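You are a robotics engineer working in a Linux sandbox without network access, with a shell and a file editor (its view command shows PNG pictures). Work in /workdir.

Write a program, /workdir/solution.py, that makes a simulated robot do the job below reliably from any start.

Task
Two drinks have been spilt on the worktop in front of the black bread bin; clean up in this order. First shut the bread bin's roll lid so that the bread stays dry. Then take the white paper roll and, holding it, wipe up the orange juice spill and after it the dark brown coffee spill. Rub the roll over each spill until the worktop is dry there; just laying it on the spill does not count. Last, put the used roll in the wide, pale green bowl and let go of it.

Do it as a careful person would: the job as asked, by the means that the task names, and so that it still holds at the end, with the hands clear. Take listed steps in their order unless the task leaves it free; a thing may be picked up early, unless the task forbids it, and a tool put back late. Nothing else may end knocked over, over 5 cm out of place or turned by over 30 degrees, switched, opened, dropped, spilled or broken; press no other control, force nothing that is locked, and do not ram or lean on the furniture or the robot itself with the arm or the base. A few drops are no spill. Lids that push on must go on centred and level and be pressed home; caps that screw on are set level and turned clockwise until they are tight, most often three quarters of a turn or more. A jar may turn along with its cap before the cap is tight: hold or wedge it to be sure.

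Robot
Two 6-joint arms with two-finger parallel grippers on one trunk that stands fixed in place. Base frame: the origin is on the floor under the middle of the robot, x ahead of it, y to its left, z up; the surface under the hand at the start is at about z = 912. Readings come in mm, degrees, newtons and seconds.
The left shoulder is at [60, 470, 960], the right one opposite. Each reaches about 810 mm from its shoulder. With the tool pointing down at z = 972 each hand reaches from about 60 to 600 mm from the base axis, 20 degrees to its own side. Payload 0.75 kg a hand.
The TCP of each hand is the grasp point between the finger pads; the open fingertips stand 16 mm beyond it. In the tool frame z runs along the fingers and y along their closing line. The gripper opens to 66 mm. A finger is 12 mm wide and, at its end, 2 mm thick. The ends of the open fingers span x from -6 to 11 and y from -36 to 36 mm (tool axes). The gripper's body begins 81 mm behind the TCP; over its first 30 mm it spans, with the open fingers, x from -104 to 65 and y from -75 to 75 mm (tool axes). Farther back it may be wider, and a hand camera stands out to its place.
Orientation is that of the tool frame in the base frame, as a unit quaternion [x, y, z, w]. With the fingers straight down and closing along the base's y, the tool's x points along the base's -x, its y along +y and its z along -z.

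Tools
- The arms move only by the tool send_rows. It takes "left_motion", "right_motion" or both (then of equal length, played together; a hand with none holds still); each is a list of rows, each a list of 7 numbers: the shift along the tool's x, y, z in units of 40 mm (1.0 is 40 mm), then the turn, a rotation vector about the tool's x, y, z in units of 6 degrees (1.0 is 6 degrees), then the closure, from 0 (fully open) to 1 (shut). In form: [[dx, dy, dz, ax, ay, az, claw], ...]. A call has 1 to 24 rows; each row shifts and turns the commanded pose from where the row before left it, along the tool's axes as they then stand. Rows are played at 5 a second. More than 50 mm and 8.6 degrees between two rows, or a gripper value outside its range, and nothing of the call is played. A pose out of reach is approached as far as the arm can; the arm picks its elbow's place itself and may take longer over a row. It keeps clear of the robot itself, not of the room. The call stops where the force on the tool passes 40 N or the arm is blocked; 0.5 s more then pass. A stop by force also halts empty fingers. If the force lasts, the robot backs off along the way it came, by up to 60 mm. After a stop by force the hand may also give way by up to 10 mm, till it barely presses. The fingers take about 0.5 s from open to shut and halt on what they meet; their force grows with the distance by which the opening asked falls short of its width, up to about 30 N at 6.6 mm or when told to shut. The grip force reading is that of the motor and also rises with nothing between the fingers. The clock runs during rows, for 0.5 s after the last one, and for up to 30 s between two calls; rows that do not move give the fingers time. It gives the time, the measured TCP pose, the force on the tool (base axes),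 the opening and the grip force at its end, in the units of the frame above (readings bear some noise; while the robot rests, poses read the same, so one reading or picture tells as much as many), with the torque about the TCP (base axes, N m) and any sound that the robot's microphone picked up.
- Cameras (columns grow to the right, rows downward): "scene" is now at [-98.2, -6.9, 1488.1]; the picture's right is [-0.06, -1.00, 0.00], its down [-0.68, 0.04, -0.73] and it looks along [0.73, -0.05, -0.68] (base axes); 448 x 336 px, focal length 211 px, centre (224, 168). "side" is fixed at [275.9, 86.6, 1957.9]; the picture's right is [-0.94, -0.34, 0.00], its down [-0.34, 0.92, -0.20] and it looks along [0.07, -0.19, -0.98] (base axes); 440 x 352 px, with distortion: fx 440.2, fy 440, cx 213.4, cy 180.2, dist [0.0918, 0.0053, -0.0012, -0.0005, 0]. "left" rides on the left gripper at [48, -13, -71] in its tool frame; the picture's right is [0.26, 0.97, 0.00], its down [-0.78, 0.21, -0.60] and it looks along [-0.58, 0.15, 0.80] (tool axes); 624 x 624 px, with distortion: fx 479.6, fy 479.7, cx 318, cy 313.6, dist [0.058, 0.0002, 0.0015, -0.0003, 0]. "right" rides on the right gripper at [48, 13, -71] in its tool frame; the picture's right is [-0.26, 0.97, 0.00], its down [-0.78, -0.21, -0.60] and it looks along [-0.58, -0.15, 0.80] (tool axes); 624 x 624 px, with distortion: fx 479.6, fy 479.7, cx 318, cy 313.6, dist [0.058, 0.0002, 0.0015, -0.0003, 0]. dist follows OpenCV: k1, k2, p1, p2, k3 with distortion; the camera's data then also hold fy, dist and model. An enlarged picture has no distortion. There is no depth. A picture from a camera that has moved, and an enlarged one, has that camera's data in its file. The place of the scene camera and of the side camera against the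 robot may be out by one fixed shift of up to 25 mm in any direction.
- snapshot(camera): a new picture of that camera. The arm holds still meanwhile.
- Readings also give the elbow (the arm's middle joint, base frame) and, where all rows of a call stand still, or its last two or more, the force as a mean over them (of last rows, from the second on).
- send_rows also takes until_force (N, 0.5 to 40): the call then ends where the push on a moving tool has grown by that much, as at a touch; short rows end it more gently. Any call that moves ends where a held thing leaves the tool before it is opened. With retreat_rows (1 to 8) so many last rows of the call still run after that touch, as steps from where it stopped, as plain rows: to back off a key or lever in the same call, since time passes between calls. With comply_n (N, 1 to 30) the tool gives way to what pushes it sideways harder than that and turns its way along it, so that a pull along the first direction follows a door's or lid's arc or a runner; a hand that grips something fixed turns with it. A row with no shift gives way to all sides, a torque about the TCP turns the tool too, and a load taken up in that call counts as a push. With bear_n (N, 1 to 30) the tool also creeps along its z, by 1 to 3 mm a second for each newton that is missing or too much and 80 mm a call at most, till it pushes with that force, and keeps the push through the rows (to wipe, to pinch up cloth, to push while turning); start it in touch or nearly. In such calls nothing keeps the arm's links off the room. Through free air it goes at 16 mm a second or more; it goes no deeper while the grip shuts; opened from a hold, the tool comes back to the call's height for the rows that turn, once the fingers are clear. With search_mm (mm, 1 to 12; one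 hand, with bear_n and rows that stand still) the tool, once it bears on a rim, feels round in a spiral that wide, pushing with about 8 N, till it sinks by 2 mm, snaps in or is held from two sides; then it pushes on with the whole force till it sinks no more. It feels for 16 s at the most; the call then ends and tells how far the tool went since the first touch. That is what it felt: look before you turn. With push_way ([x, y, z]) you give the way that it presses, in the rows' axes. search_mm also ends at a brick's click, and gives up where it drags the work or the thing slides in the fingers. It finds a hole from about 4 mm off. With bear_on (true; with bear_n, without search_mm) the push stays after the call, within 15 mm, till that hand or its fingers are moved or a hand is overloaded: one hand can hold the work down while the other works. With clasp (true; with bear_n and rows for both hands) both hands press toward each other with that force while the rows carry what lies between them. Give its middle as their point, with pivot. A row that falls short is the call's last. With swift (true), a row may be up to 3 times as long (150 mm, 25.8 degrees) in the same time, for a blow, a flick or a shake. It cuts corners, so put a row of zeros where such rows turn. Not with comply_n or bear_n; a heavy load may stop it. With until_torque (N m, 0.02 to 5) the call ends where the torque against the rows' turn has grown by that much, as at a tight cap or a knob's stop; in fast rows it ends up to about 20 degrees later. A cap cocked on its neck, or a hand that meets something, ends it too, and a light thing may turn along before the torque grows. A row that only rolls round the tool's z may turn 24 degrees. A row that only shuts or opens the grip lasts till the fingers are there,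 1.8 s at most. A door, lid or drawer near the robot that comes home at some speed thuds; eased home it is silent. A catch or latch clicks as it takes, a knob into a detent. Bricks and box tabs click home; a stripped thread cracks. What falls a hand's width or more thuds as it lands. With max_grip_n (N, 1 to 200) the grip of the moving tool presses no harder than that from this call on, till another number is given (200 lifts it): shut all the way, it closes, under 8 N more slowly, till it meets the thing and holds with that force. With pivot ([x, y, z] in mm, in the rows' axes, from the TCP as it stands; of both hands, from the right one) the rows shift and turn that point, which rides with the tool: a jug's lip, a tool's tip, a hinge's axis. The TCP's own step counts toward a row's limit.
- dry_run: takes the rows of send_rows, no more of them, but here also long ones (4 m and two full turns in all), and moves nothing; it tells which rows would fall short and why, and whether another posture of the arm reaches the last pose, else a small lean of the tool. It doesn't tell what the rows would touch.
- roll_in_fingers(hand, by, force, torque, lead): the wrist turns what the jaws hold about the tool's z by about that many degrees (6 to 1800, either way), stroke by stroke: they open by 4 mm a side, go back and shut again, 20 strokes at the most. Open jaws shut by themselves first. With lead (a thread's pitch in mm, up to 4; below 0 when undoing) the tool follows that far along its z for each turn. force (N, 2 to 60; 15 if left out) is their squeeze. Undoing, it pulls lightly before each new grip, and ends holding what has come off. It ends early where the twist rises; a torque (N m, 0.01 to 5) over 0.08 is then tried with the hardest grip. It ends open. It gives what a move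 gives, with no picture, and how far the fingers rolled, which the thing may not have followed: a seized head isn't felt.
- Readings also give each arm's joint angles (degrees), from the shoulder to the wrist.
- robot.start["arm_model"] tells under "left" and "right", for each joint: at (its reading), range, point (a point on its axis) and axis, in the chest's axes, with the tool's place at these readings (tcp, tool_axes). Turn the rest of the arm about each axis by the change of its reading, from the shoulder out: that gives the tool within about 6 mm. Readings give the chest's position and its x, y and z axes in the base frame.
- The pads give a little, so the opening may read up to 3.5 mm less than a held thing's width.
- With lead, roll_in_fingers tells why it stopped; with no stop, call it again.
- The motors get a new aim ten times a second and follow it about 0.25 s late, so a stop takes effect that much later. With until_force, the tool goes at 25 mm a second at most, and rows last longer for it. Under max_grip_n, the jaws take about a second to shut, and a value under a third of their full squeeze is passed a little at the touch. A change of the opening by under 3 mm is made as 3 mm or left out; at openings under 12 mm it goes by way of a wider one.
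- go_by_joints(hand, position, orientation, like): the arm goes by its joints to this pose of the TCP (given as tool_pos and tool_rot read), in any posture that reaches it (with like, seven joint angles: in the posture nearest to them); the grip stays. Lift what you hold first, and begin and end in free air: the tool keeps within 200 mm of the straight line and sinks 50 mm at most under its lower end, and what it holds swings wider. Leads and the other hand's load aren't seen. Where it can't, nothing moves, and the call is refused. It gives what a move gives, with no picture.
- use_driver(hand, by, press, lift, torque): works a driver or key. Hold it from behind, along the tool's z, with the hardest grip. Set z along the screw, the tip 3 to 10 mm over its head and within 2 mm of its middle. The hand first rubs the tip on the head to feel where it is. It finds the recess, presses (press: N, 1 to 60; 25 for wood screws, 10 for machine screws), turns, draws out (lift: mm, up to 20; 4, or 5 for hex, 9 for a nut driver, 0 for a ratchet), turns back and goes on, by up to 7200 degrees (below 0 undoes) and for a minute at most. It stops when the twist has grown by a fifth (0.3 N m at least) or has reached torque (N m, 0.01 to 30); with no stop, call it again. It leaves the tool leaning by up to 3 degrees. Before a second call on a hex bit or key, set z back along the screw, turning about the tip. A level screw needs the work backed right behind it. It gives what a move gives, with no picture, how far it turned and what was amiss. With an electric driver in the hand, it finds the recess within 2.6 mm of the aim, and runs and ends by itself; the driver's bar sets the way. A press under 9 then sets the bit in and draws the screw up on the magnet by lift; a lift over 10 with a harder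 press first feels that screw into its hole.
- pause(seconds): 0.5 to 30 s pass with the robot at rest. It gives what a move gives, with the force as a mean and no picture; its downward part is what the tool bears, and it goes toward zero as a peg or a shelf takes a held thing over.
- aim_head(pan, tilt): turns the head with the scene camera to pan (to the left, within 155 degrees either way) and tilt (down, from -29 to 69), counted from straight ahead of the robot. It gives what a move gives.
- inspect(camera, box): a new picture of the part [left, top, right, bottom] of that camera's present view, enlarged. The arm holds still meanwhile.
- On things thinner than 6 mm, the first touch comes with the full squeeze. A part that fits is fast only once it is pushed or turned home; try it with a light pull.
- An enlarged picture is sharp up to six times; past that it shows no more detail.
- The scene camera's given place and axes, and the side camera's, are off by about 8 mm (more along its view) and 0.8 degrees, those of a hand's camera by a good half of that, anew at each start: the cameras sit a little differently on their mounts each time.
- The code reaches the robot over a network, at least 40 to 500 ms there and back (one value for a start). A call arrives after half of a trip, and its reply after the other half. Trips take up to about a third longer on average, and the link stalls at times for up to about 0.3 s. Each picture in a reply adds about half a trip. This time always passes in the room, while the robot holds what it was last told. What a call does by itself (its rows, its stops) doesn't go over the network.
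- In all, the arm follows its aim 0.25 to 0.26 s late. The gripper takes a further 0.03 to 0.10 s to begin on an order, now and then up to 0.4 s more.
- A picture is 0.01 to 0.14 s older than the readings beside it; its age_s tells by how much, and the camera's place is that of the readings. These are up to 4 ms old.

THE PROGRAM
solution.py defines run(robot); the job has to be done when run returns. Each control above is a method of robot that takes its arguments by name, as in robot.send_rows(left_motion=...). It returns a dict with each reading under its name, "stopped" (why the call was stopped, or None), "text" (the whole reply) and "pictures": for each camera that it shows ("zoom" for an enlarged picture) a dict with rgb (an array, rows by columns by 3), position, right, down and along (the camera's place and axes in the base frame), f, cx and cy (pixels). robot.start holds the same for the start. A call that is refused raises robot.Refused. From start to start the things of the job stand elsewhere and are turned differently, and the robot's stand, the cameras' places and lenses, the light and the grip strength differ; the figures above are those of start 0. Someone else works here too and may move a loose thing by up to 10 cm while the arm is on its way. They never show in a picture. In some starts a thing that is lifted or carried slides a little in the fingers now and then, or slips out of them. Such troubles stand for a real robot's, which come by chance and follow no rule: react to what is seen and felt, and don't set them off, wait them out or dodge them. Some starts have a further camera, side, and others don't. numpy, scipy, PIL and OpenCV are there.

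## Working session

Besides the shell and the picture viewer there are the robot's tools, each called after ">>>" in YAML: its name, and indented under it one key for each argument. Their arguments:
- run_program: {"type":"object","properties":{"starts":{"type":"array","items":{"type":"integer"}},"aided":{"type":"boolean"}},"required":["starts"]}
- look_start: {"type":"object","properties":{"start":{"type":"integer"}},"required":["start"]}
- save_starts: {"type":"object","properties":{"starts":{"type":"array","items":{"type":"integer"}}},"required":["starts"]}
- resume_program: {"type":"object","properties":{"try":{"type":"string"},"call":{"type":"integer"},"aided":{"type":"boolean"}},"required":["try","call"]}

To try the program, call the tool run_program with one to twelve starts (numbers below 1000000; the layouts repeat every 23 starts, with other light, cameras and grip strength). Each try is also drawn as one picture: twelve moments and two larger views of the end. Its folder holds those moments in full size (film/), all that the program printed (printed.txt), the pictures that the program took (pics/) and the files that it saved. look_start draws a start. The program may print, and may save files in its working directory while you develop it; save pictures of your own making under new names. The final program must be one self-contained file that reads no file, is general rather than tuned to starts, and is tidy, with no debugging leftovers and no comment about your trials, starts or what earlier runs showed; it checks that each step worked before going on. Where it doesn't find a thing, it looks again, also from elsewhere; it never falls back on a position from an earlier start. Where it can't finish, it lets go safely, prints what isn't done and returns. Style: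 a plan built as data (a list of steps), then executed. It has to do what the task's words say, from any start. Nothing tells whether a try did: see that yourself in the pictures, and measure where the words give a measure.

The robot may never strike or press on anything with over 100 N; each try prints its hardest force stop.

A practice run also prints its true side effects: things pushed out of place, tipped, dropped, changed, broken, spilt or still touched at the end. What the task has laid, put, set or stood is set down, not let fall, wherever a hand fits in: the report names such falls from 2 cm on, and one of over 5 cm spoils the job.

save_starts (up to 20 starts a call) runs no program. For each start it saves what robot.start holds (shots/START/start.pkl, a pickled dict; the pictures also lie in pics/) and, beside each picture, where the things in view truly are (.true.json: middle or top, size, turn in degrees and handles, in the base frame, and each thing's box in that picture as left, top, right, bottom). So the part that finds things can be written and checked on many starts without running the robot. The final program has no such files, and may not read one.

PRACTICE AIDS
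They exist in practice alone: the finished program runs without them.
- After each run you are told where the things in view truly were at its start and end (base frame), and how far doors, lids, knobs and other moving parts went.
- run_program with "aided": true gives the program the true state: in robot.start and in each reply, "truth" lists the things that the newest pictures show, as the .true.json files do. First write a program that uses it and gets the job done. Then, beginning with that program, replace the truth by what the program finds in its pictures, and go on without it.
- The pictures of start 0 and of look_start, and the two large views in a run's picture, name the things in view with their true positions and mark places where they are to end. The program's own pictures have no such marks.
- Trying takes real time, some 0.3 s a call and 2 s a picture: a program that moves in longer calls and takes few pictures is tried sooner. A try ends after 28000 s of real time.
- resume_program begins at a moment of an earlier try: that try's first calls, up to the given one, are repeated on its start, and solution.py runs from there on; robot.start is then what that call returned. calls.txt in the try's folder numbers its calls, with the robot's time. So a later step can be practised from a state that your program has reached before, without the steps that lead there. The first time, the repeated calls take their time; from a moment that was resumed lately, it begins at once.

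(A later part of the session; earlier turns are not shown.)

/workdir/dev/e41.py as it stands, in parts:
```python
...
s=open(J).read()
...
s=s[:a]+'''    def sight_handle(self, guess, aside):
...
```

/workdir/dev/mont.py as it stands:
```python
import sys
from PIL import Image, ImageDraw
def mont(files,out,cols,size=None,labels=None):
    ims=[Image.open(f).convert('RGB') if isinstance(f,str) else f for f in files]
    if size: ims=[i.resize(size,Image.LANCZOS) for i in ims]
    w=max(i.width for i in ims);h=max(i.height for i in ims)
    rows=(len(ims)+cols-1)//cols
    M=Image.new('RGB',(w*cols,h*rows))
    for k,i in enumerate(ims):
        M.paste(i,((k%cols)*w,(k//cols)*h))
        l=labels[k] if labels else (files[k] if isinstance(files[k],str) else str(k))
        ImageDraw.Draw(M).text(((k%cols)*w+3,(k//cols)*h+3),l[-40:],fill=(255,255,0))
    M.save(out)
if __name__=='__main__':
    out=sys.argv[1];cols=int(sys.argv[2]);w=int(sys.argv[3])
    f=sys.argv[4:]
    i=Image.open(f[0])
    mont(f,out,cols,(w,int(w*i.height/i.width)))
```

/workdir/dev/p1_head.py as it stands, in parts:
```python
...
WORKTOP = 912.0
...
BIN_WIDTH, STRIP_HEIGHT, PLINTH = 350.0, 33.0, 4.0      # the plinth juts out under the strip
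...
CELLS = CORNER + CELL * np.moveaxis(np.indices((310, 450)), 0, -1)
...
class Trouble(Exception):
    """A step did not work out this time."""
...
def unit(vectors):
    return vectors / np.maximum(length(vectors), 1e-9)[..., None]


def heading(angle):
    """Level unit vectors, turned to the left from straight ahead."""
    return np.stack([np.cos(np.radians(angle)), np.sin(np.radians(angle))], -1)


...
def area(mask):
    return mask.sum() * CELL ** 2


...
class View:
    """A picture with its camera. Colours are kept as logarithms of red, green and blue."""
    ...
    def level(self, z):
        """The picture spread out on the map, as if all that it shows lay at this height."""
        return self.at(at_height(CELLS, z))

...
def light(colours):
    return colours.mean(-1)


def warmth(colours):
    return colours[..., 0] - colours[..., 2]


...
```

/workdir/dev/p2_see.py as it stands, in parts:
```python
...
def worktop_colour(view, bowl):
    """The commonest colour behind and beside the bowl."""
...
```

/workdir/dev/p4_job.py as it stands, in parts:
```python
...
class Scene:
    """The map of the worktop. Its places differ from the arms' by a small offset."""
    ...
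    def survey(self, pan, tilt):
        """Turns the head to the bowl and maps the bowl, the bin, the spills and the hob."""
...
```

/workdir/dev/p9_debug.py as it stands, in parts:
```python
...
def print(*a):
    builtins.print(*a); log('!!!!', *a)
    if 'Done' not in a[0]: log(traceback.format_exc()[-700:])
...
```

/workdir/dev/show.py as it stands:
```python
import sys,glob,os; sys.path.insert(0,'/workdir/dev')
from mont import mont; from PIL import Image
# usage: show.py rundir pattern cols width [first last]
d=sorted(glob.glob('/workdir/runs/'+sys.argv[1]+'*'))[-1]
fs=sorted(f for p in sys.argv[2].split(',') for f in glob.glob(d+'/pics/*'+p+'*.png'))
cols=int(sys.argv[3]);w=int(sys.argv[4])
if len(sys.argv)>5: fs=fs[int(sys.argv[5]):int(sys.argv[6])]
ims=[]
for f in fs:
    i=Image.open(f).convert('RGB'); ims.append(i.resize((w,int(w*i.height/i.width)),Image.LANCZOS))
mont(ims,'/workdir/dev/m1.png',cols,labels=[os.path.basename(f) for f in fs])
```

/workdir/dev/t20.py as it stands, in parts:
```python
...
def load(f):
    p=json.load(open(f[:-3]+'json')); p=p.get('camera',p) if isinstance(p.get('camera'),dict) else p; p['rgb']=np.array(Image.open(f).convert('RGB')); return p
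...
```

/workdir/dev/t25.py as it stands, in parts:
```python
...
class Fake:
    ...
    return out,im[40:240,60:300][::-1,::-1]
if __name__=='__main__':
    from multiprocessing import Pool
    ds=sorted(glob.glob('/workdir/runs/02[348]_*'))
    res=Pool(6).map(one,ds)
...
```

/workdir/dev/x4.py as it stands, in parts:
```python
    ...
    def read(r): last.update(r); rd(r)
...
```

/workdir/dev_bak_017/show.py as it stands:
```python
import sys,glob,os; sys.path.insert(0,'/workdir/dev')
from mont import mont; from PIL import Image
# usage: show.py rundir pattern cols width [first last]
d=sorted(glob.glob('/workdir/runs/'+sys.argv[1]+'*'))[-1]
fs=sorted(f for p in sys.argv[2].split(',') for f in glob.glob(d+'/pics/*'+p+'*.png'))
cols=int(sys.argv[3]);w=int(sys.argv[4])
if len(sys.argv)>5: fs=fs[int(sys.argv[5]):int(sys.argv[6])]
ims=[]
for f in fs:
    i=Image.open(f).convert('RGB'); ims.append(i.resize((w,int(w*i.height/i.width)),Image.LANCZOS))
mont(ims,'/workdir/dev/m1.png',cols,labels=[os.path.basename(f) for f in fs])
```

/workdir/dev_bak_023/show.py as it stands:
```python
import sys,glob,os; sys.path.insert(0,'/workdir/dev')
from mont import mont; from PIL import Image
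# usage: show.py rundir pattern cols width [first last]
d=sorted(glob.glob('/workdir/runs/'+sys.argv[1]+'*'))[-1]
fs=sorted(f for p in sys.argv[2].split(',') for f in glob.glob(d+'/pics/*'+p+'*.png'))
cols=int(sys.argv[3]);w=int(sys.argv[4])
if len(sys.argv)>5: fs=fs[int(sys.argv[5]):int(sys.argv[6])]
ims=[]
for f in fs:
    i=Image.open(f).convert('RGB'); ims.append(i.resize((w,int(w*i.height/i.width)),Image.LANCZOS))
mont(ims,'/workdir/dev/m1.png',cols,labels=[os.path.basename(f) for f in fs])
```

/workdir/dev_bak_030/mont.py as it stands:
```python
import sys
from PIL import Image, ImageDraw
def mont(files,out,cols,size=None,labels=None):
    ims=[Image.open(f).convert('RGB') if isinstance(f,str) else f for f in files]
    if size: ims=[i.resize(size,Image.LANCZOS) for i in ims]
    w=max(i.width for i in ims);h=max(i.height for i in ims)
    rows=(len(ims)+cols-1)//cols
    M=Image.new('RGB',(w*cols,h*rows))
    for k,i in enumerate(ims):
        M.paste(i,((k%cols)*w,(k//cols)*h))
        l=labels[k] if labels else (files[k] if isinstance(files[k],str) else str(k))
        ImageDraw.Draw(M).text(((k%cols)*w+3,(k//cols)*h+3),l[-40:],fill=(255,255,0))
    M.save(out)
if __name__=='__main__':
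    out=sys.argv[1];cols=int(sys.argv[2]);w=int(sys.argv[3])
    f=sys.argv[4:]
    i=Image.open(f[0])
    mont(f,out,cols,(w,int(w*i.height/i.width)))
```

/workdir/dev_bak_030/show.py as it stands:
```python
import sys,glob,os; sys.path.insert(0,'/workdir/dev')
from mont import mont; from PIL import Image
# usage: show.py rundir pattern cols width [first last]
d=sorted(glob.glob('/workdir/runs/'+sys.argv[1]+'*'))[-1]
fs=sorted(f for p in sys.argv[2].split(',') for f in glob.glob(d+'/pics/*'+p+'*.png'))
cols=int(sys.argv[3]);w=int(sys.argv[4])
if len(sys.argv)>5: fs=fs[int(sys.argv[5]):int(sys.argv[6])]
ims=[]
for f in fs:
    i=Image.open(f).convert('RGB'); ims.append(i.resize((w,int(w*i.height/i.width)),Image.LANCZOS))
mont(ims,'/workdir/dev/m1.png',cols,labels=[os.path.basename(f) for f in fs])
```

```bash
cd /workdir; python3 dev/show.py 034_start129 zoom,right 3 520 1 7
```

```text
(no output)
```

View /workdir/dev/m1.png

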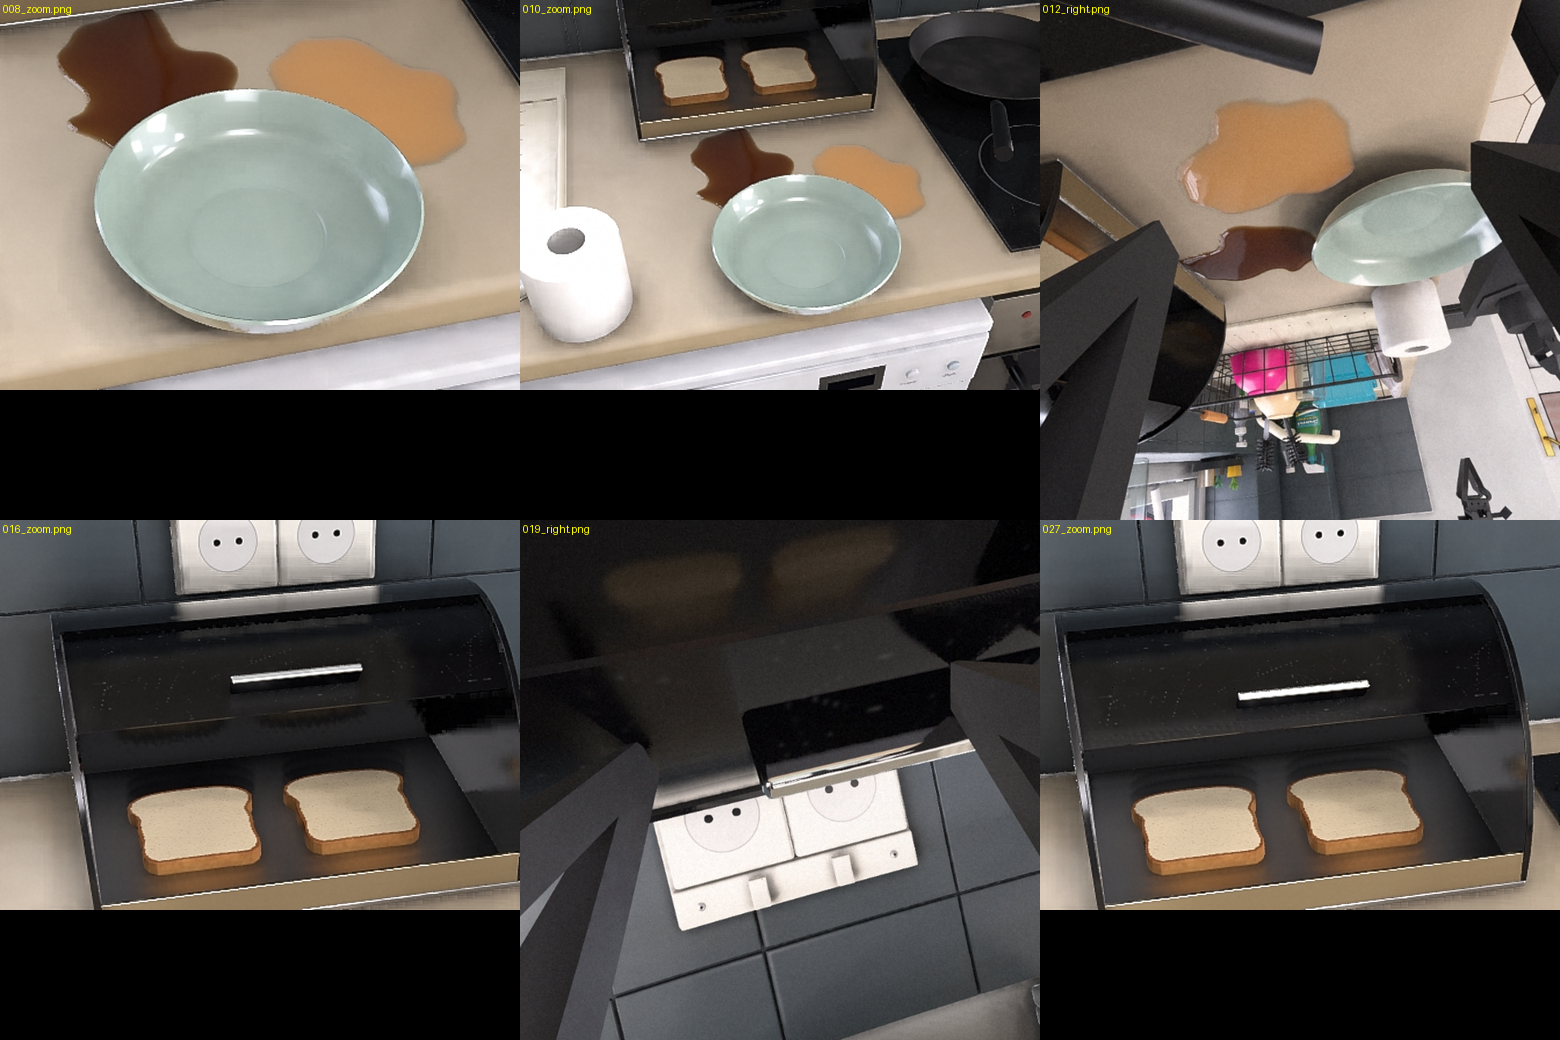

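```bash
cd /workdir/dev; cat > t31.py <<'E'
from t25 import *
d='/workdir/runs/'+sys.argv[1]
r=Fake(d); s=Scene(r)
cap={}
_f=fit_bin_front
def fit_bin_front(view,worktop,bowl):
    cap['a']=(view,worktop,bowl); return _f(view,worktop,bowl)
import t25; t25.fit_bin_front=fit_bin_front
s.survey(0,0)
view,worktop,bowl=cap['a']
colours = np.nan_to_num(view.level(WORKTOP + STRIP_HEIGHT) - worktop)
dark = (light(colours) < -0.85) & (warmth(colours) < 0.3)
tan = (light(colours) > -0.85) & (warmth(colours) > 0.05)
edge = np.roll(tan, 3, axis=0) & np.roll(dark, -3, axis=0) & (CELLS[..., 0] > bowl[0])
im=np.nan_to_num(np.exp(view.level(WORKTOP+STRIP_HEIGHT))-8).clip(0,255).astype(np.uint8)
m=np.zeros_like(im); m[dark]=(0,0,120); m[tan]=(120,120,0); m[edge]=(255,255,255)
print(s.front,s.inward,np.exp(worktop)-8)
mont([Image.fromarray(x[::-1,::-1]).resize((900,620),Image.NEAREST) for x in(im,m)],'/workdir/dev/m1.png',2)
E
python3 t31.py 034_start129
```

```text
[ 805. -176.] [ 1. -0.] [180. 164. 146.]
```

View /workdir/dev/m1.png

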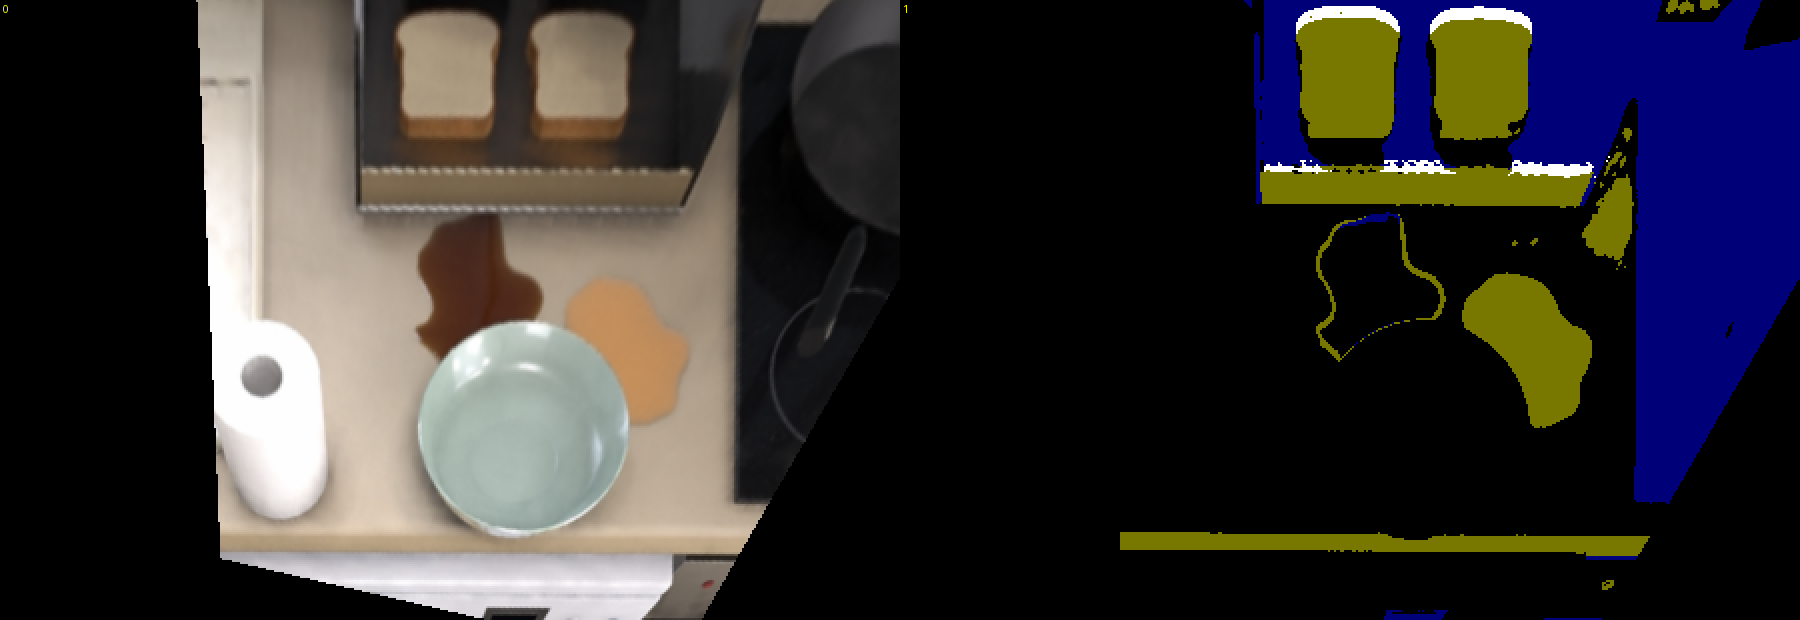

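```bash
cd /workdir/dev; cat t20.py | head -20; ls ../runs | wc -l; ls ../shots | wc -l; nproc; cat > t32.py <<'E'
from t25 import *
import t25
old=fit_bin_front
def new(view, worktop, bowl):
    colours = np.nan_to_num(view.level(WORKTOP + STRIP_HEIGHT) - worktop)
    dark = light(colours) < -0.85
    tan = ~dark & (warmth(colours) > 0.05)
    edge = np.roll(dark, -3, axis=0) & np.roll(tan, 3, axis=0) & np.roll(tan, 9, axis=0) & ~np.roll(tan, 30, axis=0)
    points = CELLS[edge & (CELLS[..., 0] > bowl[0])]
    best = np.zeros(len(points), bool)
    for inward in heading(np.arange(-30, 30.1, 0.5)):
        depth = points @ inward
        counts = np.convolve(np.bincount(np.maximum(depth, 0).astype(int), minlength=12), np.ones(12), "same")
        on_line = abs(depth - counts.argmax()) < 7
        if on_line.sum() > best.sum():
            best = on_line
    q=area(best)/12/BIN_WIDTH
    if q < 0.4: raise Trouble(f"{q:.2f}")
    x, y = points[best].T
    slope, intercept = np.polyfit(y, x, 1)
    middle = np.mean(np.percentile(y, [2, 98]))
    return np.array([intercept + slope * middle, middle]), unit(np.array([1.0, -slope])), q
def one(d):
    try:
        r=Fake(d); s=Scene(r); s.survey(0,0)
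    except Exception as e: return d[-12:]+' '+repr(e)
    zs=sorted(glob.glob(d+'/pics/*_zoom.png'),key=lambda f:int(os.path.basename(f).split('_')[0]))[1:]
    out=[]
    for z in zs[:3]+zs[3::4]:
        v=View(load(z),s.shift)
        try: w=worktop_colour(v,s.bowl)
        except Trouble: continue
        o=[]
        for f in(old,new):
            try:
                a=f(v,w,s.bowl); o.append(f'{a[0][0]+(a[0][1]-s.front[1])*a[1][1]:.1f}'+(f',{a[0][1]:.0f}' if not out else '')+(f'q{a[2]:.2f}' if len(a)>2 else ''))
            except Trouble as e: o.append('-'+(str(e) if f is new else ''))
        out.append('/'.join(o))
    return d[-12:]+' '+' '.join(out[:8])
if __name__=='__main__':
    from multiprocessing import Pool
    ds=sorted(glob.glob('/workdir/runs/02[348]_*')+glob.glob('/workdir/runs/03[04]_*'))
    print('\n'.join(Pool(6).map(one,ds)))
E
python3 t32.py
```

```text
import sys,glob,json,os,re
sys.path.insert(0,'/workdir/dev')
exec(open('/workdir/dev/p1_head.py').read()+open('/workdir/dev/p2_see.py').read())
from PIL import Image, ImageDraw
from mont import mont
np.set_printoptions(precision=0,suppress=True)
def load(f):
    p=json.load(open(f[:-3]+'json')); p=p.get('camera',p) if isinstance(p.get('camera'),dict) else p; p['rgb']=np.array(Image.open(f).convert('RGB')); return p
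def cases():
    for d in sorted(glob.glob('/workdir/runs/0[12]*')):
        for f in sorted(glob.glob(d+'/pics/*right.png')):
            if not os.path.exists(f[:-3]+'json'): continue
            p=load(f); a=np.array(p['along']); e=np.array(p['position'])
            if e[0]>440 and 1080<e[2]<1200 and a[0]>0.75 and a[2]>-0.3:
                n=int(d.split('start')[-1])%23
                t=json.load(open(f'/workdir/shots/{n}/pics/000_scene.true.json')); t=t if isinstance(t,list) else t.get('things',t)
                lid=[x for x in t if x['name']=='bread bin roll'][0]['centre']
                yield f,p,np.array([lid[0]-7-169*np.cos(np.radians(57.5)),lid[1],942+169*np.sin(np.radians(57.5))])
if __name__=='__main__':
    ims=[];lab=[];seen=set()
113
32
2
/023_start25 659.8,-166/660.6,-165q0.71 658.4/659.2q0.63 658.4/658.4q0.57 659.3/659.3q0.67 659.2/659.2q0.56 659.2/659.2q0.75 659.3/659.4q0.76 659.0/659.0q0.42
/023_start27 619.4,-216/620.4,-213q0.80 617.9/618.4q0.67 618.1/618.1q0.70 619.0/619.0q0.74 618.7/618.7q0.84 618.8/618.8q0.67 618.7/618.7q0.83 618.7/618.7q0.82
/023_start28 586.6,-173/587.2,-172q0.74 584.9/585.5q0.63 585.1/585.1q0.60 586.5/586.5q0.71 586.0/586.3q0.72 586.0/586.0q0.56 586.2/586.2q0.58 593.5/593.6q0.48
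/023_start29 595.5,-171/596.2,-171q0.71 593.8/594.5q0.63 593.5/593.5q0.60 594.6/594.7q0.66 594.6/594.7q0.57 594.6/595.5q0.48 595.0/595.3q0.45 601.3/601.7q0.48
/023_start30 588.2,-216/589.3,-214q0.72 587.3/588.3q0.66 587.2/587.2q0.58 587.8/587.8q0.63 587.7/587.6q0.58 588.0/588.0q0.58 588.0/588.0q0.61 589.1/589.1q0.63
/023_start31 657.8,-180/658.7,-179q0.72 656.6/657.3q0.62 656.8/657.5q0.63 656.6/657.4q0.63 656.3/657.3q0.62
/024_start31 657.7,-182/658.6,-180q0.71 656.3/657.1q0.62 656.4/656.4q0.55 657.6/657.7q0.64 657.5/657.6q0.61 657.6/657.6q0.71 657.5/657.4q0.49 658.2/658.2q0.61
/024_start48 657.3,-139/658.1,-139q0.63 656.6/657.4q0.62 656.6/656.6q0.58 657.3/657.3q0.59 657.2/657.2q0.48 657.1/657.2q0.63 656.9/656.9q0.46 656.8/-0.39
/024_start50 599.4,-221/600.0,-219q0.75 597.1/597.6q0.57 597.3/597.4q0.61 598.0/598.0q0.68 598.0/598.2q0.54 597.8/598.2q0.67 597.7/597.7q0.61 605.9/606.0q0.46
/024_start53 564.0,-219/564.9,-217q0.72 562.7/563.3q0.58 562.7/562.7q0.61 563.6/563.6q0.68 562.9/562.9q0.61 563.1/563.1q0.70 562.9/563.0q0.57 565.0/565.0q0.61
028_start101 645.9,-188/646.7,-185q0.69 645.0/645.6q0.66 645.5/645.5q0.66 646.3/646.2q0.64 645.8/645.8q0.55 645.4/645.4q0.77 650.5/650.5q0.60 650.9/650.9q0.44
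028_start103 632.2,-156/632.8,-154q0.80 631.3/632.0q0.64 631.4/631.4q0.65 632.0/632.0q0.70 631.8/632.2q0.74 631.8/632.1q0.67 631.8/631.9q0.66 640.0/640.0q0.47
028_start104 605.9,-154/606.6,-152q0.73 605.0/605.7q0.66 604.9/604.9q0.64 605.7/605.7q0.69 605.2/605.3q0.55 605.3/605.3q0.77 605.0/605.0q0.57 609.4/609.4q0.62
028_start105 649.0,-175/649.8,-173q0.73 647.4/648.3q0.64 647.4/647.4q0.54 648.8/648.8q0.63 648.7/648.7q0.54 648.3/648.4q0.76 648.0/648.1q0.51 653.4/653.5q0.52
028_start106 649.2,-166/650.4,-165q0.70 -/649.3q0.60 648.4/648.4q0.57 649.1/649.1q0.61 648.9/648.9q0.49 649.2/649.2q0.73 648.7/648.7q0.57 656.5/656.5q0.57
028_start108 626.2,-180/627.0,-180q0.76 625.3/626.1q0.67 625.5/625.5q0.63 626.5/626.5q0.70 626.0/626.4q0.60 626.1/626.1q0.76 626.9/627.1q0.49 627.4/627.6q0.55
028_start109 624.6,-169/625.6,-168q0.71 623.4/623.8q0.62 623.8/623.8q0.58 625.2/625.3q0.64 624.4/624.4q0.55 624.3/624.4q0.76 626.1/626.1q0.61 634.2/634.2q0.46
028_start110 593.8,-168/594.6,-167q0.74 592.4/593.3q0.65 592.4/592.4q0.63 593.0/593.0q0.63 592.8/-0.28 593.1/-0.33 592.9/-0.39 593.5/-0.38
028_start111 643.6,-170/644.4,-168q0.72 642.3/642.9q0.60 642.2/642.8q0.59 642.4/642.4q0.62 642.9/643.0q0.79 642.8/642.8q0.78 642.8/642.8q0.79 642.8/643.2q0.62
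028_start112 610.3,-180/610.7,-179q0.67 609.0/609.5q0.62 609.0/608.9q0.59 609.7/609.7q0.64 609.6/609.7q0.53 609.4/609.5q0.77 609.3/609.3q0.60 609.3/609.3q0.46
028_start113 654.6,-201/655.5,-201q0.70 652.8/653.8q0.66 653.0/653.0q0.55 654.5/654.5q0.66 653.6/653.6q0.76 653.8/653.8q0.70 653.9/654.0q0.56 659.7/659.8q0.53
028_start114 592.9,-182/593.6,-180q0.74 591.0/591.9q0.66 591.5/591.6q0.61 593.0/593.0q0.72 592.4/592.7q0.57 592.5/592.5q0.78 592.5/592.8q0.58 592.8/-0.40
030_start115 602.1,-159/602.8,-158q0.78 600.7/601.5q0.67 600.7/600.8q0.64 601.8/601.8q0.73 601.6/-0.35 601.2/601.5q0.56 601.0/601.8q0.43 607.5/607.8q0.52
030_start116 645.6,-169/646.6,-167q0.76 644.6/645.6q0.68 644.6/645.5q0.68 644.5/645.2q0.66
030_start117 635.7,-185/636.2,-182q0.69 635.1/635.6q0.64 635.4/635.4q0.64 635.9/635.9q0.67 635.6/635.6q0.54 635.7/635.7q0.74 635.2/635.2q0.57 635.9/635.9q0.61
030_start118 650.4,-175/651.3,-174q0.73 648.9/649.8q0.64 649.2/649.2q0.56 649.9/649.9q0.66 649.8/649.8q0.60 649.7/649.8q0.78 652.4/652.6q0.49 657.4/657.4q0.45
030_start119 593.1,-233/594.0,-233q0.72 591.1/591.8q0.61 591.1/591.1q0.61 591.9/591.9q0.65 591.7/591.7q0.77 591.7/591.7q0.77 591.7/591.7q0.76 592.0/592.0q0.77
030_start120 586.0,-175/586.9,-175q0.74 585.2/585.8q0.66 585.5/585.5q0.66 586.2/586.2q0.71 585.7/585.7q0.55 585.6/585.6q0.77 586.1/586.2q0.65 593.2/593.2q0.57
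030_start121 607.4,-174/608.2,-172q0.79 606.1/606.8q0.69 606.4/606.4q0.66 607.3/607.3q0.70 607.0/-0.38 607.2/607.3q0.44 608.6/608.6q0.66 611.5/611.5q0.50
030_start122 585.9,-225/586.6,-222q0.71 585.1/585.6q0.65 585.3/585.3q0.65 585.4/585.4q0.67 585.4/585.7q0.47 585.5/585.4q0.46 589.4/589.4q0.64 589.5/589.3q0.46
030_start123 663.8,-158/664.5,-155q0.73 662.4/663.2q0.61 662.5/662.5q0.57 664.1/664.1q0.69 663.4/663.4q0.53 663.2/663.2q0.77 662.8/662.8q0.59 662.8/662.8q0.46
030_start124 663.3,-169/664.3,-167q0.65 662.2/663.1q0.62 662.4/662.5q0.52 663.4/663.5q0.57 662.6/662.6q0.53 662.4/662.4q0.74 670.2/670.1q0.58 -/-0.36
030_start131 656.7,-188/657.5,-187q0.71 656.0/656.5q0.60 656.1/656.1q0.62 656.7/656.7q0.65 656.4/656.4q0.79 656.6/656.8q0.69 656.6/656.7q0.57 660.1/660.2q0.51
030_start133 599.6,-171/600.0,-168q0.66 597.5/598.3q0.62 597.7/597.7q0.61 598.6/598.7q0.59 598.0/598.0q0.54 598.1/598.2q0.74 600.9/600.9q0.62 606.2/606.2q0.61
034_start116 648.3,-170/649.1,-169q0.75 647.1/648.0q0.68 647.3/647.3q0.65 648.3/648.3q0.70 647.9/648.0q0.56 647.8/647.8q0.80 647.6/647.5q0.65 655.6/655.6q0.67
034_start119 593.1,-234/594.2,-232q0.72 591.1/592.0q0.62 591.1/591.2q0.61 592.1/592.2q0.66 591.6/591.7q0.76 591.6/591.6q0.72 591.7/591.7q0.58 591.4/591.4q0.60
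034_start125 642.7,-166/643.7,-165q0.72 641.3/642.4q0.63 641.5/641.5q0.60 642.5/642.5q0.61 641.8/641.8q0.52 641.8/641.8q0.77 648.1/648.2q0.61 -/-0.38
034_start126 657.7,-188/658.5,-185q0.73 656.3/657.1q0.64 656.4/656.4q0.60 657.3/657.3q0.64 656.6/656.7q0.79 657.2/657.2q0.78 657.7/657.7q0.58 661.9/662.0q0.65
034_start127 594.1,-175/594.5,-173q0.79 593.0/593.6q0.67 593.2/593.2q0.66 593.9/593.9q0.72 593.1/593.3q0.60 593.2/593.4q0.74 593.5/593.6q0.65 600.5/600.5q0.57
034_start128 644.9,-188/646.1,-187q0.74 643.5/644.6q0.65 643.7/643.7q0.58 645.0/645.0q0.65 644.8/644.8q0.63 644.4/644.4q0.56 644.4/644.4q0.56 643.8/643.8q0.48
034_start129 805.0,-176/651.6,-187q0.74 -/-0.02 -/-0.01 -/-0.00
034_start130 610.8,-189/611.7,-190q0.70 609.2/610.1q0.60 609.2/609.3q0.59 610.3/610.3q0.65 609.8/609.8q0.53 609.9/609.9q0.77 609.3/609.3q0.64 616.4/616.6q0.59
034_start132 639.3,-150/640.0,-148q0.71 638.0/638.7q0.64 638.2/638.2q0.57 639.2/639.3q0.64 638.5/638.5q0.78 638.5/638.5q0.72 638.8/638.7q0.54 643.4/643.4q0.63
034_start134 644.8,-190/645.8,-189q0.74 643.3/644.2q0.60 643.4/643.5q0.57 644.4/644.5q0.64 644.4/644.5q0.62 644.2/644.3q0.74 644.5/644.5q0.59 651.0/651.2q0.64
034_start135 580.9,-155/581.4,-154q0.77 579.3/580.1q0.68 579.2/579.2q0.65 580.2/580.2q0.72 580.0/580.3q0.57 579.8/579.8q0.84 579.5/579.7q0.57 586.6/586.6q0.54
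034_start136 631.6,-160/632.8,-159q0.73 -/631.4q0.59 630.3/630.3q0.53 631.8/631.8q0.60 631.4/631.4q0.54 631.2/631.3q0.78 630.8/631.0q0.58 639.2/639.2q0.55
```

```bash
cd /workdir/dev; python3 - <<'E'
s=open('t32.py').read()
s=s.replace(""" & ~np.roll(tan, 30, axis=0)
    points = CELLS[edge & (CELLS[..., 0] > bowl[0])]""",""" & (CELLS[..., 0] > bowl[0])
    points = CELLS[edge & (np.roll(np.cumsum(edge, axis=0), 15, axis=0) == 0)]""")
open('t32.py','w').write(s)
E
python3 t32.py | awk '{printf "%s %s", $1, $2; for(i=3;i<=NF;i++){split($i,a,"/"); n=split(a[2],b,"q"); if(a[1]=="-"||substr(a[2],1,1)=="-"||(a[1]-b[1])^2>1.2) printf " [%s]",$i; else printf " %s",b[2]}; print ""}'
```

```text
/023_start25 659.8,-166/660.6,-165q0.72 0.63 0.57 0.68 0.56 0.76 0.79 [659.0/-0.38]
/023_start27 619.4,-216/620.4,-213q0.81 0.68 0.70 0.74 0.85 0.67 0.84 0.76
/023_start28 586.6,-173/587.2,-171q0.75 0.64 0.61 0.72 0.79 0.57 0.57 0.52
/023_start29 595.5,-171/596.1,-171q0.72 0.63 0.60 0.67 0.59 0.62 0.50 0.52
/023_start30 588.2,-216/589.3,-214q0.73 0.65 0.57 0.63 0.59 0.59 0.62 0.64
/023_start31 657.8,-180/658.7,-179q0.72 0.63 0.64 0.64 [656.3/657.4q0.62]
/024_start31 657.7,-182/658.7,-180q0.72 0.64 0.56 0.64 0.61 0.69 0.48 0.61
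/024_start48 657.3,-139/658.1,-139q0.64 0.63 0.58 0.60 0.48 0.62 0.46 [656.8/-0.39]
/024_start50 599.4,-221/600.0,-219q0.75 0.57 0.61 0.68 0.60 0.79 0.60 0.46
/024_start53 564.0,-219/564.9,-217q0.72 0.59 0.60 0.69 0.61 0.70 0.57 0.61
028_start101 645.9,-188/646.7,-186q0.69 0.66 0.66 0.65 0.55 0.78 0.62 0.44
028_start103 632.2,-156/632.9,-154q0.80 0.65 0.65 0.70 0.86 0.86 0.67 0.47
028_start104 605.9,-154/606.6,-152q0.74 0.66 0.64 0.69 0.56 0.78 0.57 0.63
028_start105 649.0,-175/649.8,-173q0.75 0.65 0.55 0.63 0.55 0.76 0.56 0.58
028_start106 649.2,-166/650.4,-165q0.70 [-/649.3q0.61] 0.58 0.62 0.49 0.72 0.58 0.58
028_start108 626.2,-180/627.0,-180q0.77 0.67 0.62 0.70 0.65 0.77 0.52 0.62
028_start109 624.6,-169/625.6,-168q0.72 0.63 0.58 0.64 0.55 0.78 0.61 0.46
028_start110 593.8,-168/594.7,-167q0.75 0.65 0.62 0.64 0.53 0.82 0.41 0.46
028_start111 643.6,-170/644.4,-168q0.73 0.60 0.59 0.62 0.79 0.78 0.78 0.61
028_start112 610.3,-180/610.7,-179q0.68 0.61 0.59 0.65 0.54 0.78 0.61 0.47
028_start113 654.6,-201/655.5,-201q0.71 0.67 0.56 0.66 0.77 0.70 0.55 0.53
028_start114 592.9,-182/593.5,-180q0.74 0.67 0.61 0.73 0.81 0.79 0.63 0.51
030_start115 602.1,-159/602.7,-158q0.79 0.67 0.64 0.74 0.61 0.79 0.48 0.55
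030_start116 645.6,-169/646.6,-167q0.76 0.68 0.68 0.67
030_start117 635.7,-185/636.1,-182q0.69 0.65 0.64 0.68 0.54 0.75 0.59 0.61
030_start118 650.4,-175/651.3,-173q0.74 0.64 0.56 0.67 0.60 0.82 0.61 0.46
030_start119 593.1,-233/594.0,-233q0.73 0.61 0.61 0.65 0.78 0.78 0.77 0.76
030_start120 586.0,-175/586.8,-175q0.74 0.67 0.66 0.72 0.56 0.77 0.65 0.57
030_start121 607.4,-174/608.2,-172q0.80 0.69 0.66 0.71 0.61 0.61 0.68 0.52
030_start122 585.9,-225/586.5,-222q0.71 0.63 0.63 0.68 0.56 0.60 0.64 0.47
030_start123 663.8,-158/664.5,-156q0.75 0.62 0.57 0.72 0.54 0.78 0.60 0.48
030_start124 663.3,-169/664.2,-167q0.66 0.63 0.53 0.58 0.52 0.74 0.60 [-/-0.37]
030_start131 656.7,-188/657.5,-187q0.71 0.61 0.62 0.65 0.78 0.79 0.59 0.53
030_start133 599.6,-171/600.0,-168q0.67 0.62 0.62 0.59 0.54 0.74 0.62 0.61
034_start116 648.3,-170/649.1,-169q0.75 0.68 0.65 0.70 0.58 0.80 0.66 0.68
034_start119 593.1,-234/594.2,-232q0.72 0.62 0.61 0.66 0.77 0.73 0.59 0.61
034_start125 642.7,-166/643.7,-165q0.72 [641.3/642.4q0.64] 0.60 0.62 0.52 0.77 0.61 [-/-0.38]
034_start126 657.7,-188/658.4,-185q0.73 0.64 0.61 0.64 0.79 0.79 0.59 0.66
034_start127 594.1,-175/594.5,-173q0.81 0.67 0.66 0.72 0.63 0.79 0.65 0.58
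034_start128 644.9,-188/646.1,-187q0.75 [643.5/644.6q0.66] 0.58 0.66 0.63 0.52 0.51 [643.8/-0.38]
034_start129 805.0,-176/651.6,-188q0.76 [-/-0.02] [-/-0.01] [-/-0.00]
034_start130 610.8,-189/611.7,-190q0.70 0.60 0.59 0.65 0.54 0.77 0.66 0.59
034_start132 639.3,-150/640.1,-148q0.72 0.64 0.58 0.65 0.78 0.73 0.54 0.64
034_start134 644.8,-190/645.8,-189q0.74 0.60 0.57 0.64 0.67 0.74 0.59 0.67
034_start135 580.9,-155/581.4,-154q0.77 0.68 0.65 0.73 0.63 0.83 0.64 0.54
034_start136 631.6,-160/632.8,-159q0.74 [-/631.4q0.59] 0.54 0.62 0.55 0.79 0.62 0.55
```

```bash
cd /workdir; python3 dev/lg.py 034_start128 27 135 | cut -c1-200
```

```text
 27 r 0 tcp [304 -469 1183] aim [300 -470 1190] F [6 0 0] gap 66.0 
< handle_angle 10 
< shut_lid off [18 18] z bowl [371 -179] front [643 -188] -0 {j15916 c12360} 
> take_roll 0 
< fit_roll [399 28] 0 
> grasp right [399 28] 36 
 31 r 17 tcp [399 -23 1100] aim [402 -24 1102] F [1 4 6] gap 66.0 
< fit_core [412 49 1015] 
 33 r 6 tcp [418 1 1053] aim [421 3 1063] F [-14 -17 -6] gap 66.0 
 34 r 1 tcp [421 4 1061] aim [420 6 1071] F [-14 -19 -9] gap 66.0 
< fit_core [413 47 1016] 
 36 r 3 tcp [427 12 1040] aim [427 15 1051] F [-14 -17 -5] gap 66.0 
< fit_core [412 45 1016] 
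 38 r 8 tcp [437 26 1017] aim [438 28 1029] F [-14 -19 -5] gap 66.0 
 39 r 4 tcp [439 27 1018] aim [438 28 1029] F [-12 -17 -0] gap 30.0 
< fit_roll [403 32] 0 
< grasp off [9 16] z 1018 bowl [373 -179] front [643 -188] -0 {j15916 c12360} 
< take_roll off [9 16] z 1018 bowl [373 -179] front [643 -188] -0 {j15916 c12360} 
> wipe 0 
> carry right [498 -302] 21 
 41 r 2 tcp [437 26 1030] aim [438 28 1044] F [-15 -21 -9] gap 30.0 
 42 r 3 tcp [440 30 1026] aim [438 28 1059] F [19 23 3] gap 30.0 
 43 r 3 tcp [440 30 1049] aim [438 28 1082] F [-4 -6 -9] gap 30.0 
 44 r 8 tcp [483 11 1071] aim [532 -25 1082] F [7 7 5] gap 0.0 ['stopped in row 4 (right hand): the held thing left the tool; the commanded pose is now the measured one']
!!!! wipe up the juice: the roll slipped out 
<run_path>.Trouble: the roll slipped out 
> recover 
 45 r 4 tcp [483 11 1068] aim [483 11 1071] F [12 13 8] gap 66.0 
 46 r 8 tcp [464 -9 1098] aim [462 -12 1116] F [6 7 -3] gap 66.0 
 47 r 17 tcp [303 -473 1183] aim [300 -470 1190] F [2 0 -9] gap 66.0 
 48 r 0 tcp [301 -470 1184] aim [300 -470 1190] F [-2 -1 -8] gap 66.0 
 49 l 3 tcp [301 469 1190] aim [300 470 1190] F [9 -1 12] gap 66.0 
 50 l 0 tcp [302 469 1187] aim [300 470 1190] F [6 -1 10] gap 66.0 
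< recover off [9 16] z 1018 bowl [373 -179] front [643 -188] -0 {j15916 c12360} 
> wipe 1 
< fit_roll [491 24] 0 
> grasp left [491 24] 28 
 53 l 16 tcp [487 91 1088] aim [485 98 1108] F [20 -19 11] gap 66.0 
< fit_core [515 38 1011] 
 55 l 5 tcp [513 85 1067] aim [516 85 1078] F [-21 16 -9] gap 66.0 
 56 l 2 tcp [519 80 1057] aim [522 80 1069] F [-21 17 -9] gap 66.0 
< fit_core [511 37 1010] 
 58 l 3 tcp [528 73 1038] aim [526 70 1048] F [-14 12 -4] gap 66.0 
 59 l 1 tcp [526 68 1032] aim [522 68 1045] F [12 -9 8] gap 66.0 
< fit_core [509 37 1012] 
 61 l 7 tcp [527 61 1014] aim [528 60 1024] F [-17 16 -5] gap 66.0 
 62 l 2 tcp [529 60 1008] aim [532 59 1020] F [-20 18 -7] gap 66.0 
 63 l 4 tcp [531 59 1010] aim [532 59 1020] F [-13 13 0] gap 30.5 
< fit_roll [500 30] 0 
< grasp off [9 4] z 1010 bowl [373 -179] front [643 -188] -0 {j15916 c12360} 
> carry left [474 6] -40 
 65 l 2 tcp [531 59 1021] aim [532 59 1035] F [-25 21 -11] gap 30.5 
 66 l 1 tcp [531 59 1025] aim [532 59 1039] F [-25 22 -12] gap 30.5 
 67 l 3 tcp [534 56 1019] aim [532 59 1054] F [25 -22 5] gap 30.0 
 68 l 3 tcp [534 57 1047] aim [532 59 1074] F [-12 11 -11] gap 30.0 
 69 l 3 tcp [510 33 1041] aim [504 35 1074] F [20 -19 7] gap 30.0 
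> set_down left 1010 
 70 l 5 tcp [504 36 1034] aim [504 35 1046] F [-22 22 -13] gap 30.0 
 71 l 11 B tcp [506 35 1012] aim [504 35 1046] F [9 -7 6] gap 29.5 
< set_down off [9 4] z 1010 bowl [373 -179] front [643 -188] -0 {j15916 c12360} 
< carry off [9 4] z 1010 bowl [373 -179] front [643 -188] -0 {j15916 c12360} 
> let_go left 
 72 l 1 tcp [504 36 1012] aim [504 35 1016] F [-16 17 -11] gap 29.8 
 73 l 1 tcp [504 36 1016] aim [504 35 1019] F [-18 17 -10] gap 29.8 
 74 l 4 tcp [504 36 1019] aim [504 35 1019] F [-15 16 -9] gap 65.8 
 75 l 8 tcp [491 47 1049] aim [488 49 1070] F [-0 0 -8] gap 65.8 
 76 l 17 tcp [304 467 1199] aim [300 470 1190] F [7 -1 7] gap 65.8 
 77 l 0 tcp [303 470 1186] aim [300 470 1190] F [9 -2 12] gap 65.8 
< let_go off [9 4] z 1010 bowl [373 -179] front [643 -188] -0 {j15916 c12360} 
< fit_roll [468 -4] 0 
> grasp right [468 -4] 36 
 80 r 16 tcp [451 -71 1101] aim [453 -68 1102] F [0 3 7] gap 66.0 
< fit_core [483 17 1015] 
 82 r 7 tcp [485 -29 1053] aim [485 -25 1063] F [-16 -19 -8] gap 66.0 
 83 r 1 tcp [484 -27 1061] aim [483 -24 1072] F [-18 -20 -9] gap 66.0 
< fit_core [482 14 1016] 
 85 r 3 tcp [490 -20 1042] aim [491 -18 1052] F [-17 -17 -7] gap 66.0 
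< fit_core [482 14 1016] 
 87 r 9 tcp [504 -9 1018] aim [506 -7 1028] F [-20 -20 -6] gap 66.0 
 88 r 4 tcp [505 -7 1018] aim [506 -7 1028] F [-13 -13 0] gap 28.6 
 89 r 4 tcp [505 -7 1018] aim [506 -7 1028] F [-17 -18 -6] gap 59.5 
 90 r 1 tcp [506 -7 1018] aim [506 -7 1025] F [4 5 6] gap 59.5 
 91 r 1 tcp [507 -6 1014] aim [506 -7 1022] F [8 10 9] gap 59.5 
 92 r 4 tcp [508 -6 1015] aim [506 -7 1022] F [14 15 12] gap 31.2 
 93 r 4 tcp [508 -6 1017] aim [506 -7 1022] F [7 7 4] gap 59.0 
 94 r 4 tcp [509 -6 1017] aim [506 -7 1022] F [-1 -0 0] gap 29.8 
< fit_roll [481 -6] 0 
< grasp off [5 23] z 1017 bowl [373 -179] front [643 -188] -0 {j15916 c12360} 
> carry right [496 -302] 21 
 96 r 2 tcp [506 -9 1024] aim [506 -7 1037] F [-20 -22 -10] gap 29.8 
 97 r 1 tcp [506 -9 1032] aim [506 -7 1044] F [-20 -23 -10] gap 29.8 
 98 r 3 tcp [510 -6 1022] aim [506 -7 1059] F [23 24 4] gap 29.5 
 99 r 4 tcp [508 -6 1049] aim [506 -7 1084] F [-6 -6 -10] gap 29.5 
 100 r 9 tcp [542 -38 1067] aim [574 -105 1084] F [12 10 8] gap 0.0 ['stopped in row 5 (right hand): the held thing left the tool; the commanded pose is now the measured 
!!!! wipe up the juice: the roll slipped out 
<run_path>.Trouble: the roll slipped out 
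> recover 
 101 r 4 tcp [542 -38 1064] aim [542 -38 1067] F [12 10 6] gap 65.5 
 102 r 8 tcp [522 -55 1097] aim [518 -58 1112] F [20 17 6] gap 65.5 
 103 r 16 tcp [299 -471 1187] aim [300 -470 1190] F [8 0 6] gap 65.5 
 104 r 0 tcp [298 -469 1186] aim [300 -470 1190] F [-6 -1 -10] gap 65.5 
 105 l 1 tcp [302 470 1186] aim [300 470 1190] F [-1 -1 -2] gap 65.8 
 106 l 0 tcp [302 469 1186] aim [300 470 1190] F [4 -1 5] gap 65.8 
< recover off [5 23] z 1017 bowl [373 -179] front [643 -188] -0 {j15916 c12360} 
> wipe 2 
< fit_roll [565 -40] 0 
> grasp left [565 -40] 36 
 109 l 18 tcp [538 50 1098] aim [540 50 1102] F [4 -4 8] gap 65.8 
< fit_core [592 -29 1009] 
 111 l 8 tcp [562 42 1048] aim [563 41 1059] F [-21 16 -8] gap 65.8 
 112 l 4 tcp [562 42 1046] aim [559 42 1066] F [3 -1 1] gap 65.8 
 113 l 4 tcp [558 43 1047] aim [554 43 1075] F [-9 8 -9] gap 65.8 
 114 l 5 tcp [556 45 1049] aim [552 46 1082] F [24 -21 8] gap 65.8 
< fit_core [584 -26 1012] 
 116 l 6 tcp [556 41 1046] aim [554 40 1072] F [-2 2 -3] gap 65.8 
 117 l 5 tcp [557 40 1049] aim [557 38 1064] F [-7 7 -2] gap 65.8 
 118 l 5 tcp [561 36 1042] aim [560 34 1053] F [-18 16 -5] gap 65.8 
 119 l 5 tcp [562 34 1041] aim [562 33 1050] F [7 -5 7] gap 65.8 
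< fit_core [581 -26 1013] 
 121 l 21 tcp [569 26 1024] aim [570 25 1024] F [-10 8 3] gap 65.8 
!!!! wipe up the juice: the finger does not go into the core 
<run_path>.Trouble: the finger does not go into the core 
> recover 
 122 r 1 tcp [299 -469 1187] aim [300 -470 1190] F [-0 0 -1] gap 65.5 
 123 r 0 tcp [299 -469 1187] aim [300 -470 1190] F [-1 -0 -1] gap 65.5 
 124 l 4 tcp [569 25 1021] aim [570 25 1024] F [-7 6 4] gap 65.8 
 125 l 8 tcp [552 40 1040] aim [548 43 1072] F [23 -21 5] gap 65.8 
 126 l 18 tcp [307 469 1185] aim [300 470 1190] F [9 -1 10] gap 65.8 
 127 l 0 tcp [304 469 1186] aim [300 470 1190] F [9 -1 9] gap 65.8 
< recover off [5 23] z 1017 bowl [373 -179] front [643 -188] -0 {j15916 c12360} 
> wipe 3 
< fit_roll [571 -47] 0 
> grasp left [571 -47] 36 
 130 l 18 tcp [539 50 1095] aim [540 50 1102] F [-7 7 -1] gap 65.8 
< fit_core [598 -35 1009] 
 132 l 8 tcp [559 41 1053] aim [560 41 1063] F [-21 17 -8] gap 65.8 
 133 l 5 tcp [560 41 1053] aim [559 41 1065] F [-21 17 -8] gap 65.8 
 134 l 5 tcp [560 41 1055] aim [558 41 1067] F [1 -1 2] gap 65.8 
 135 l 5 tcp [559 41 1055] aim [557 41 1068] F [9 -7 7] gap 65.8 
```

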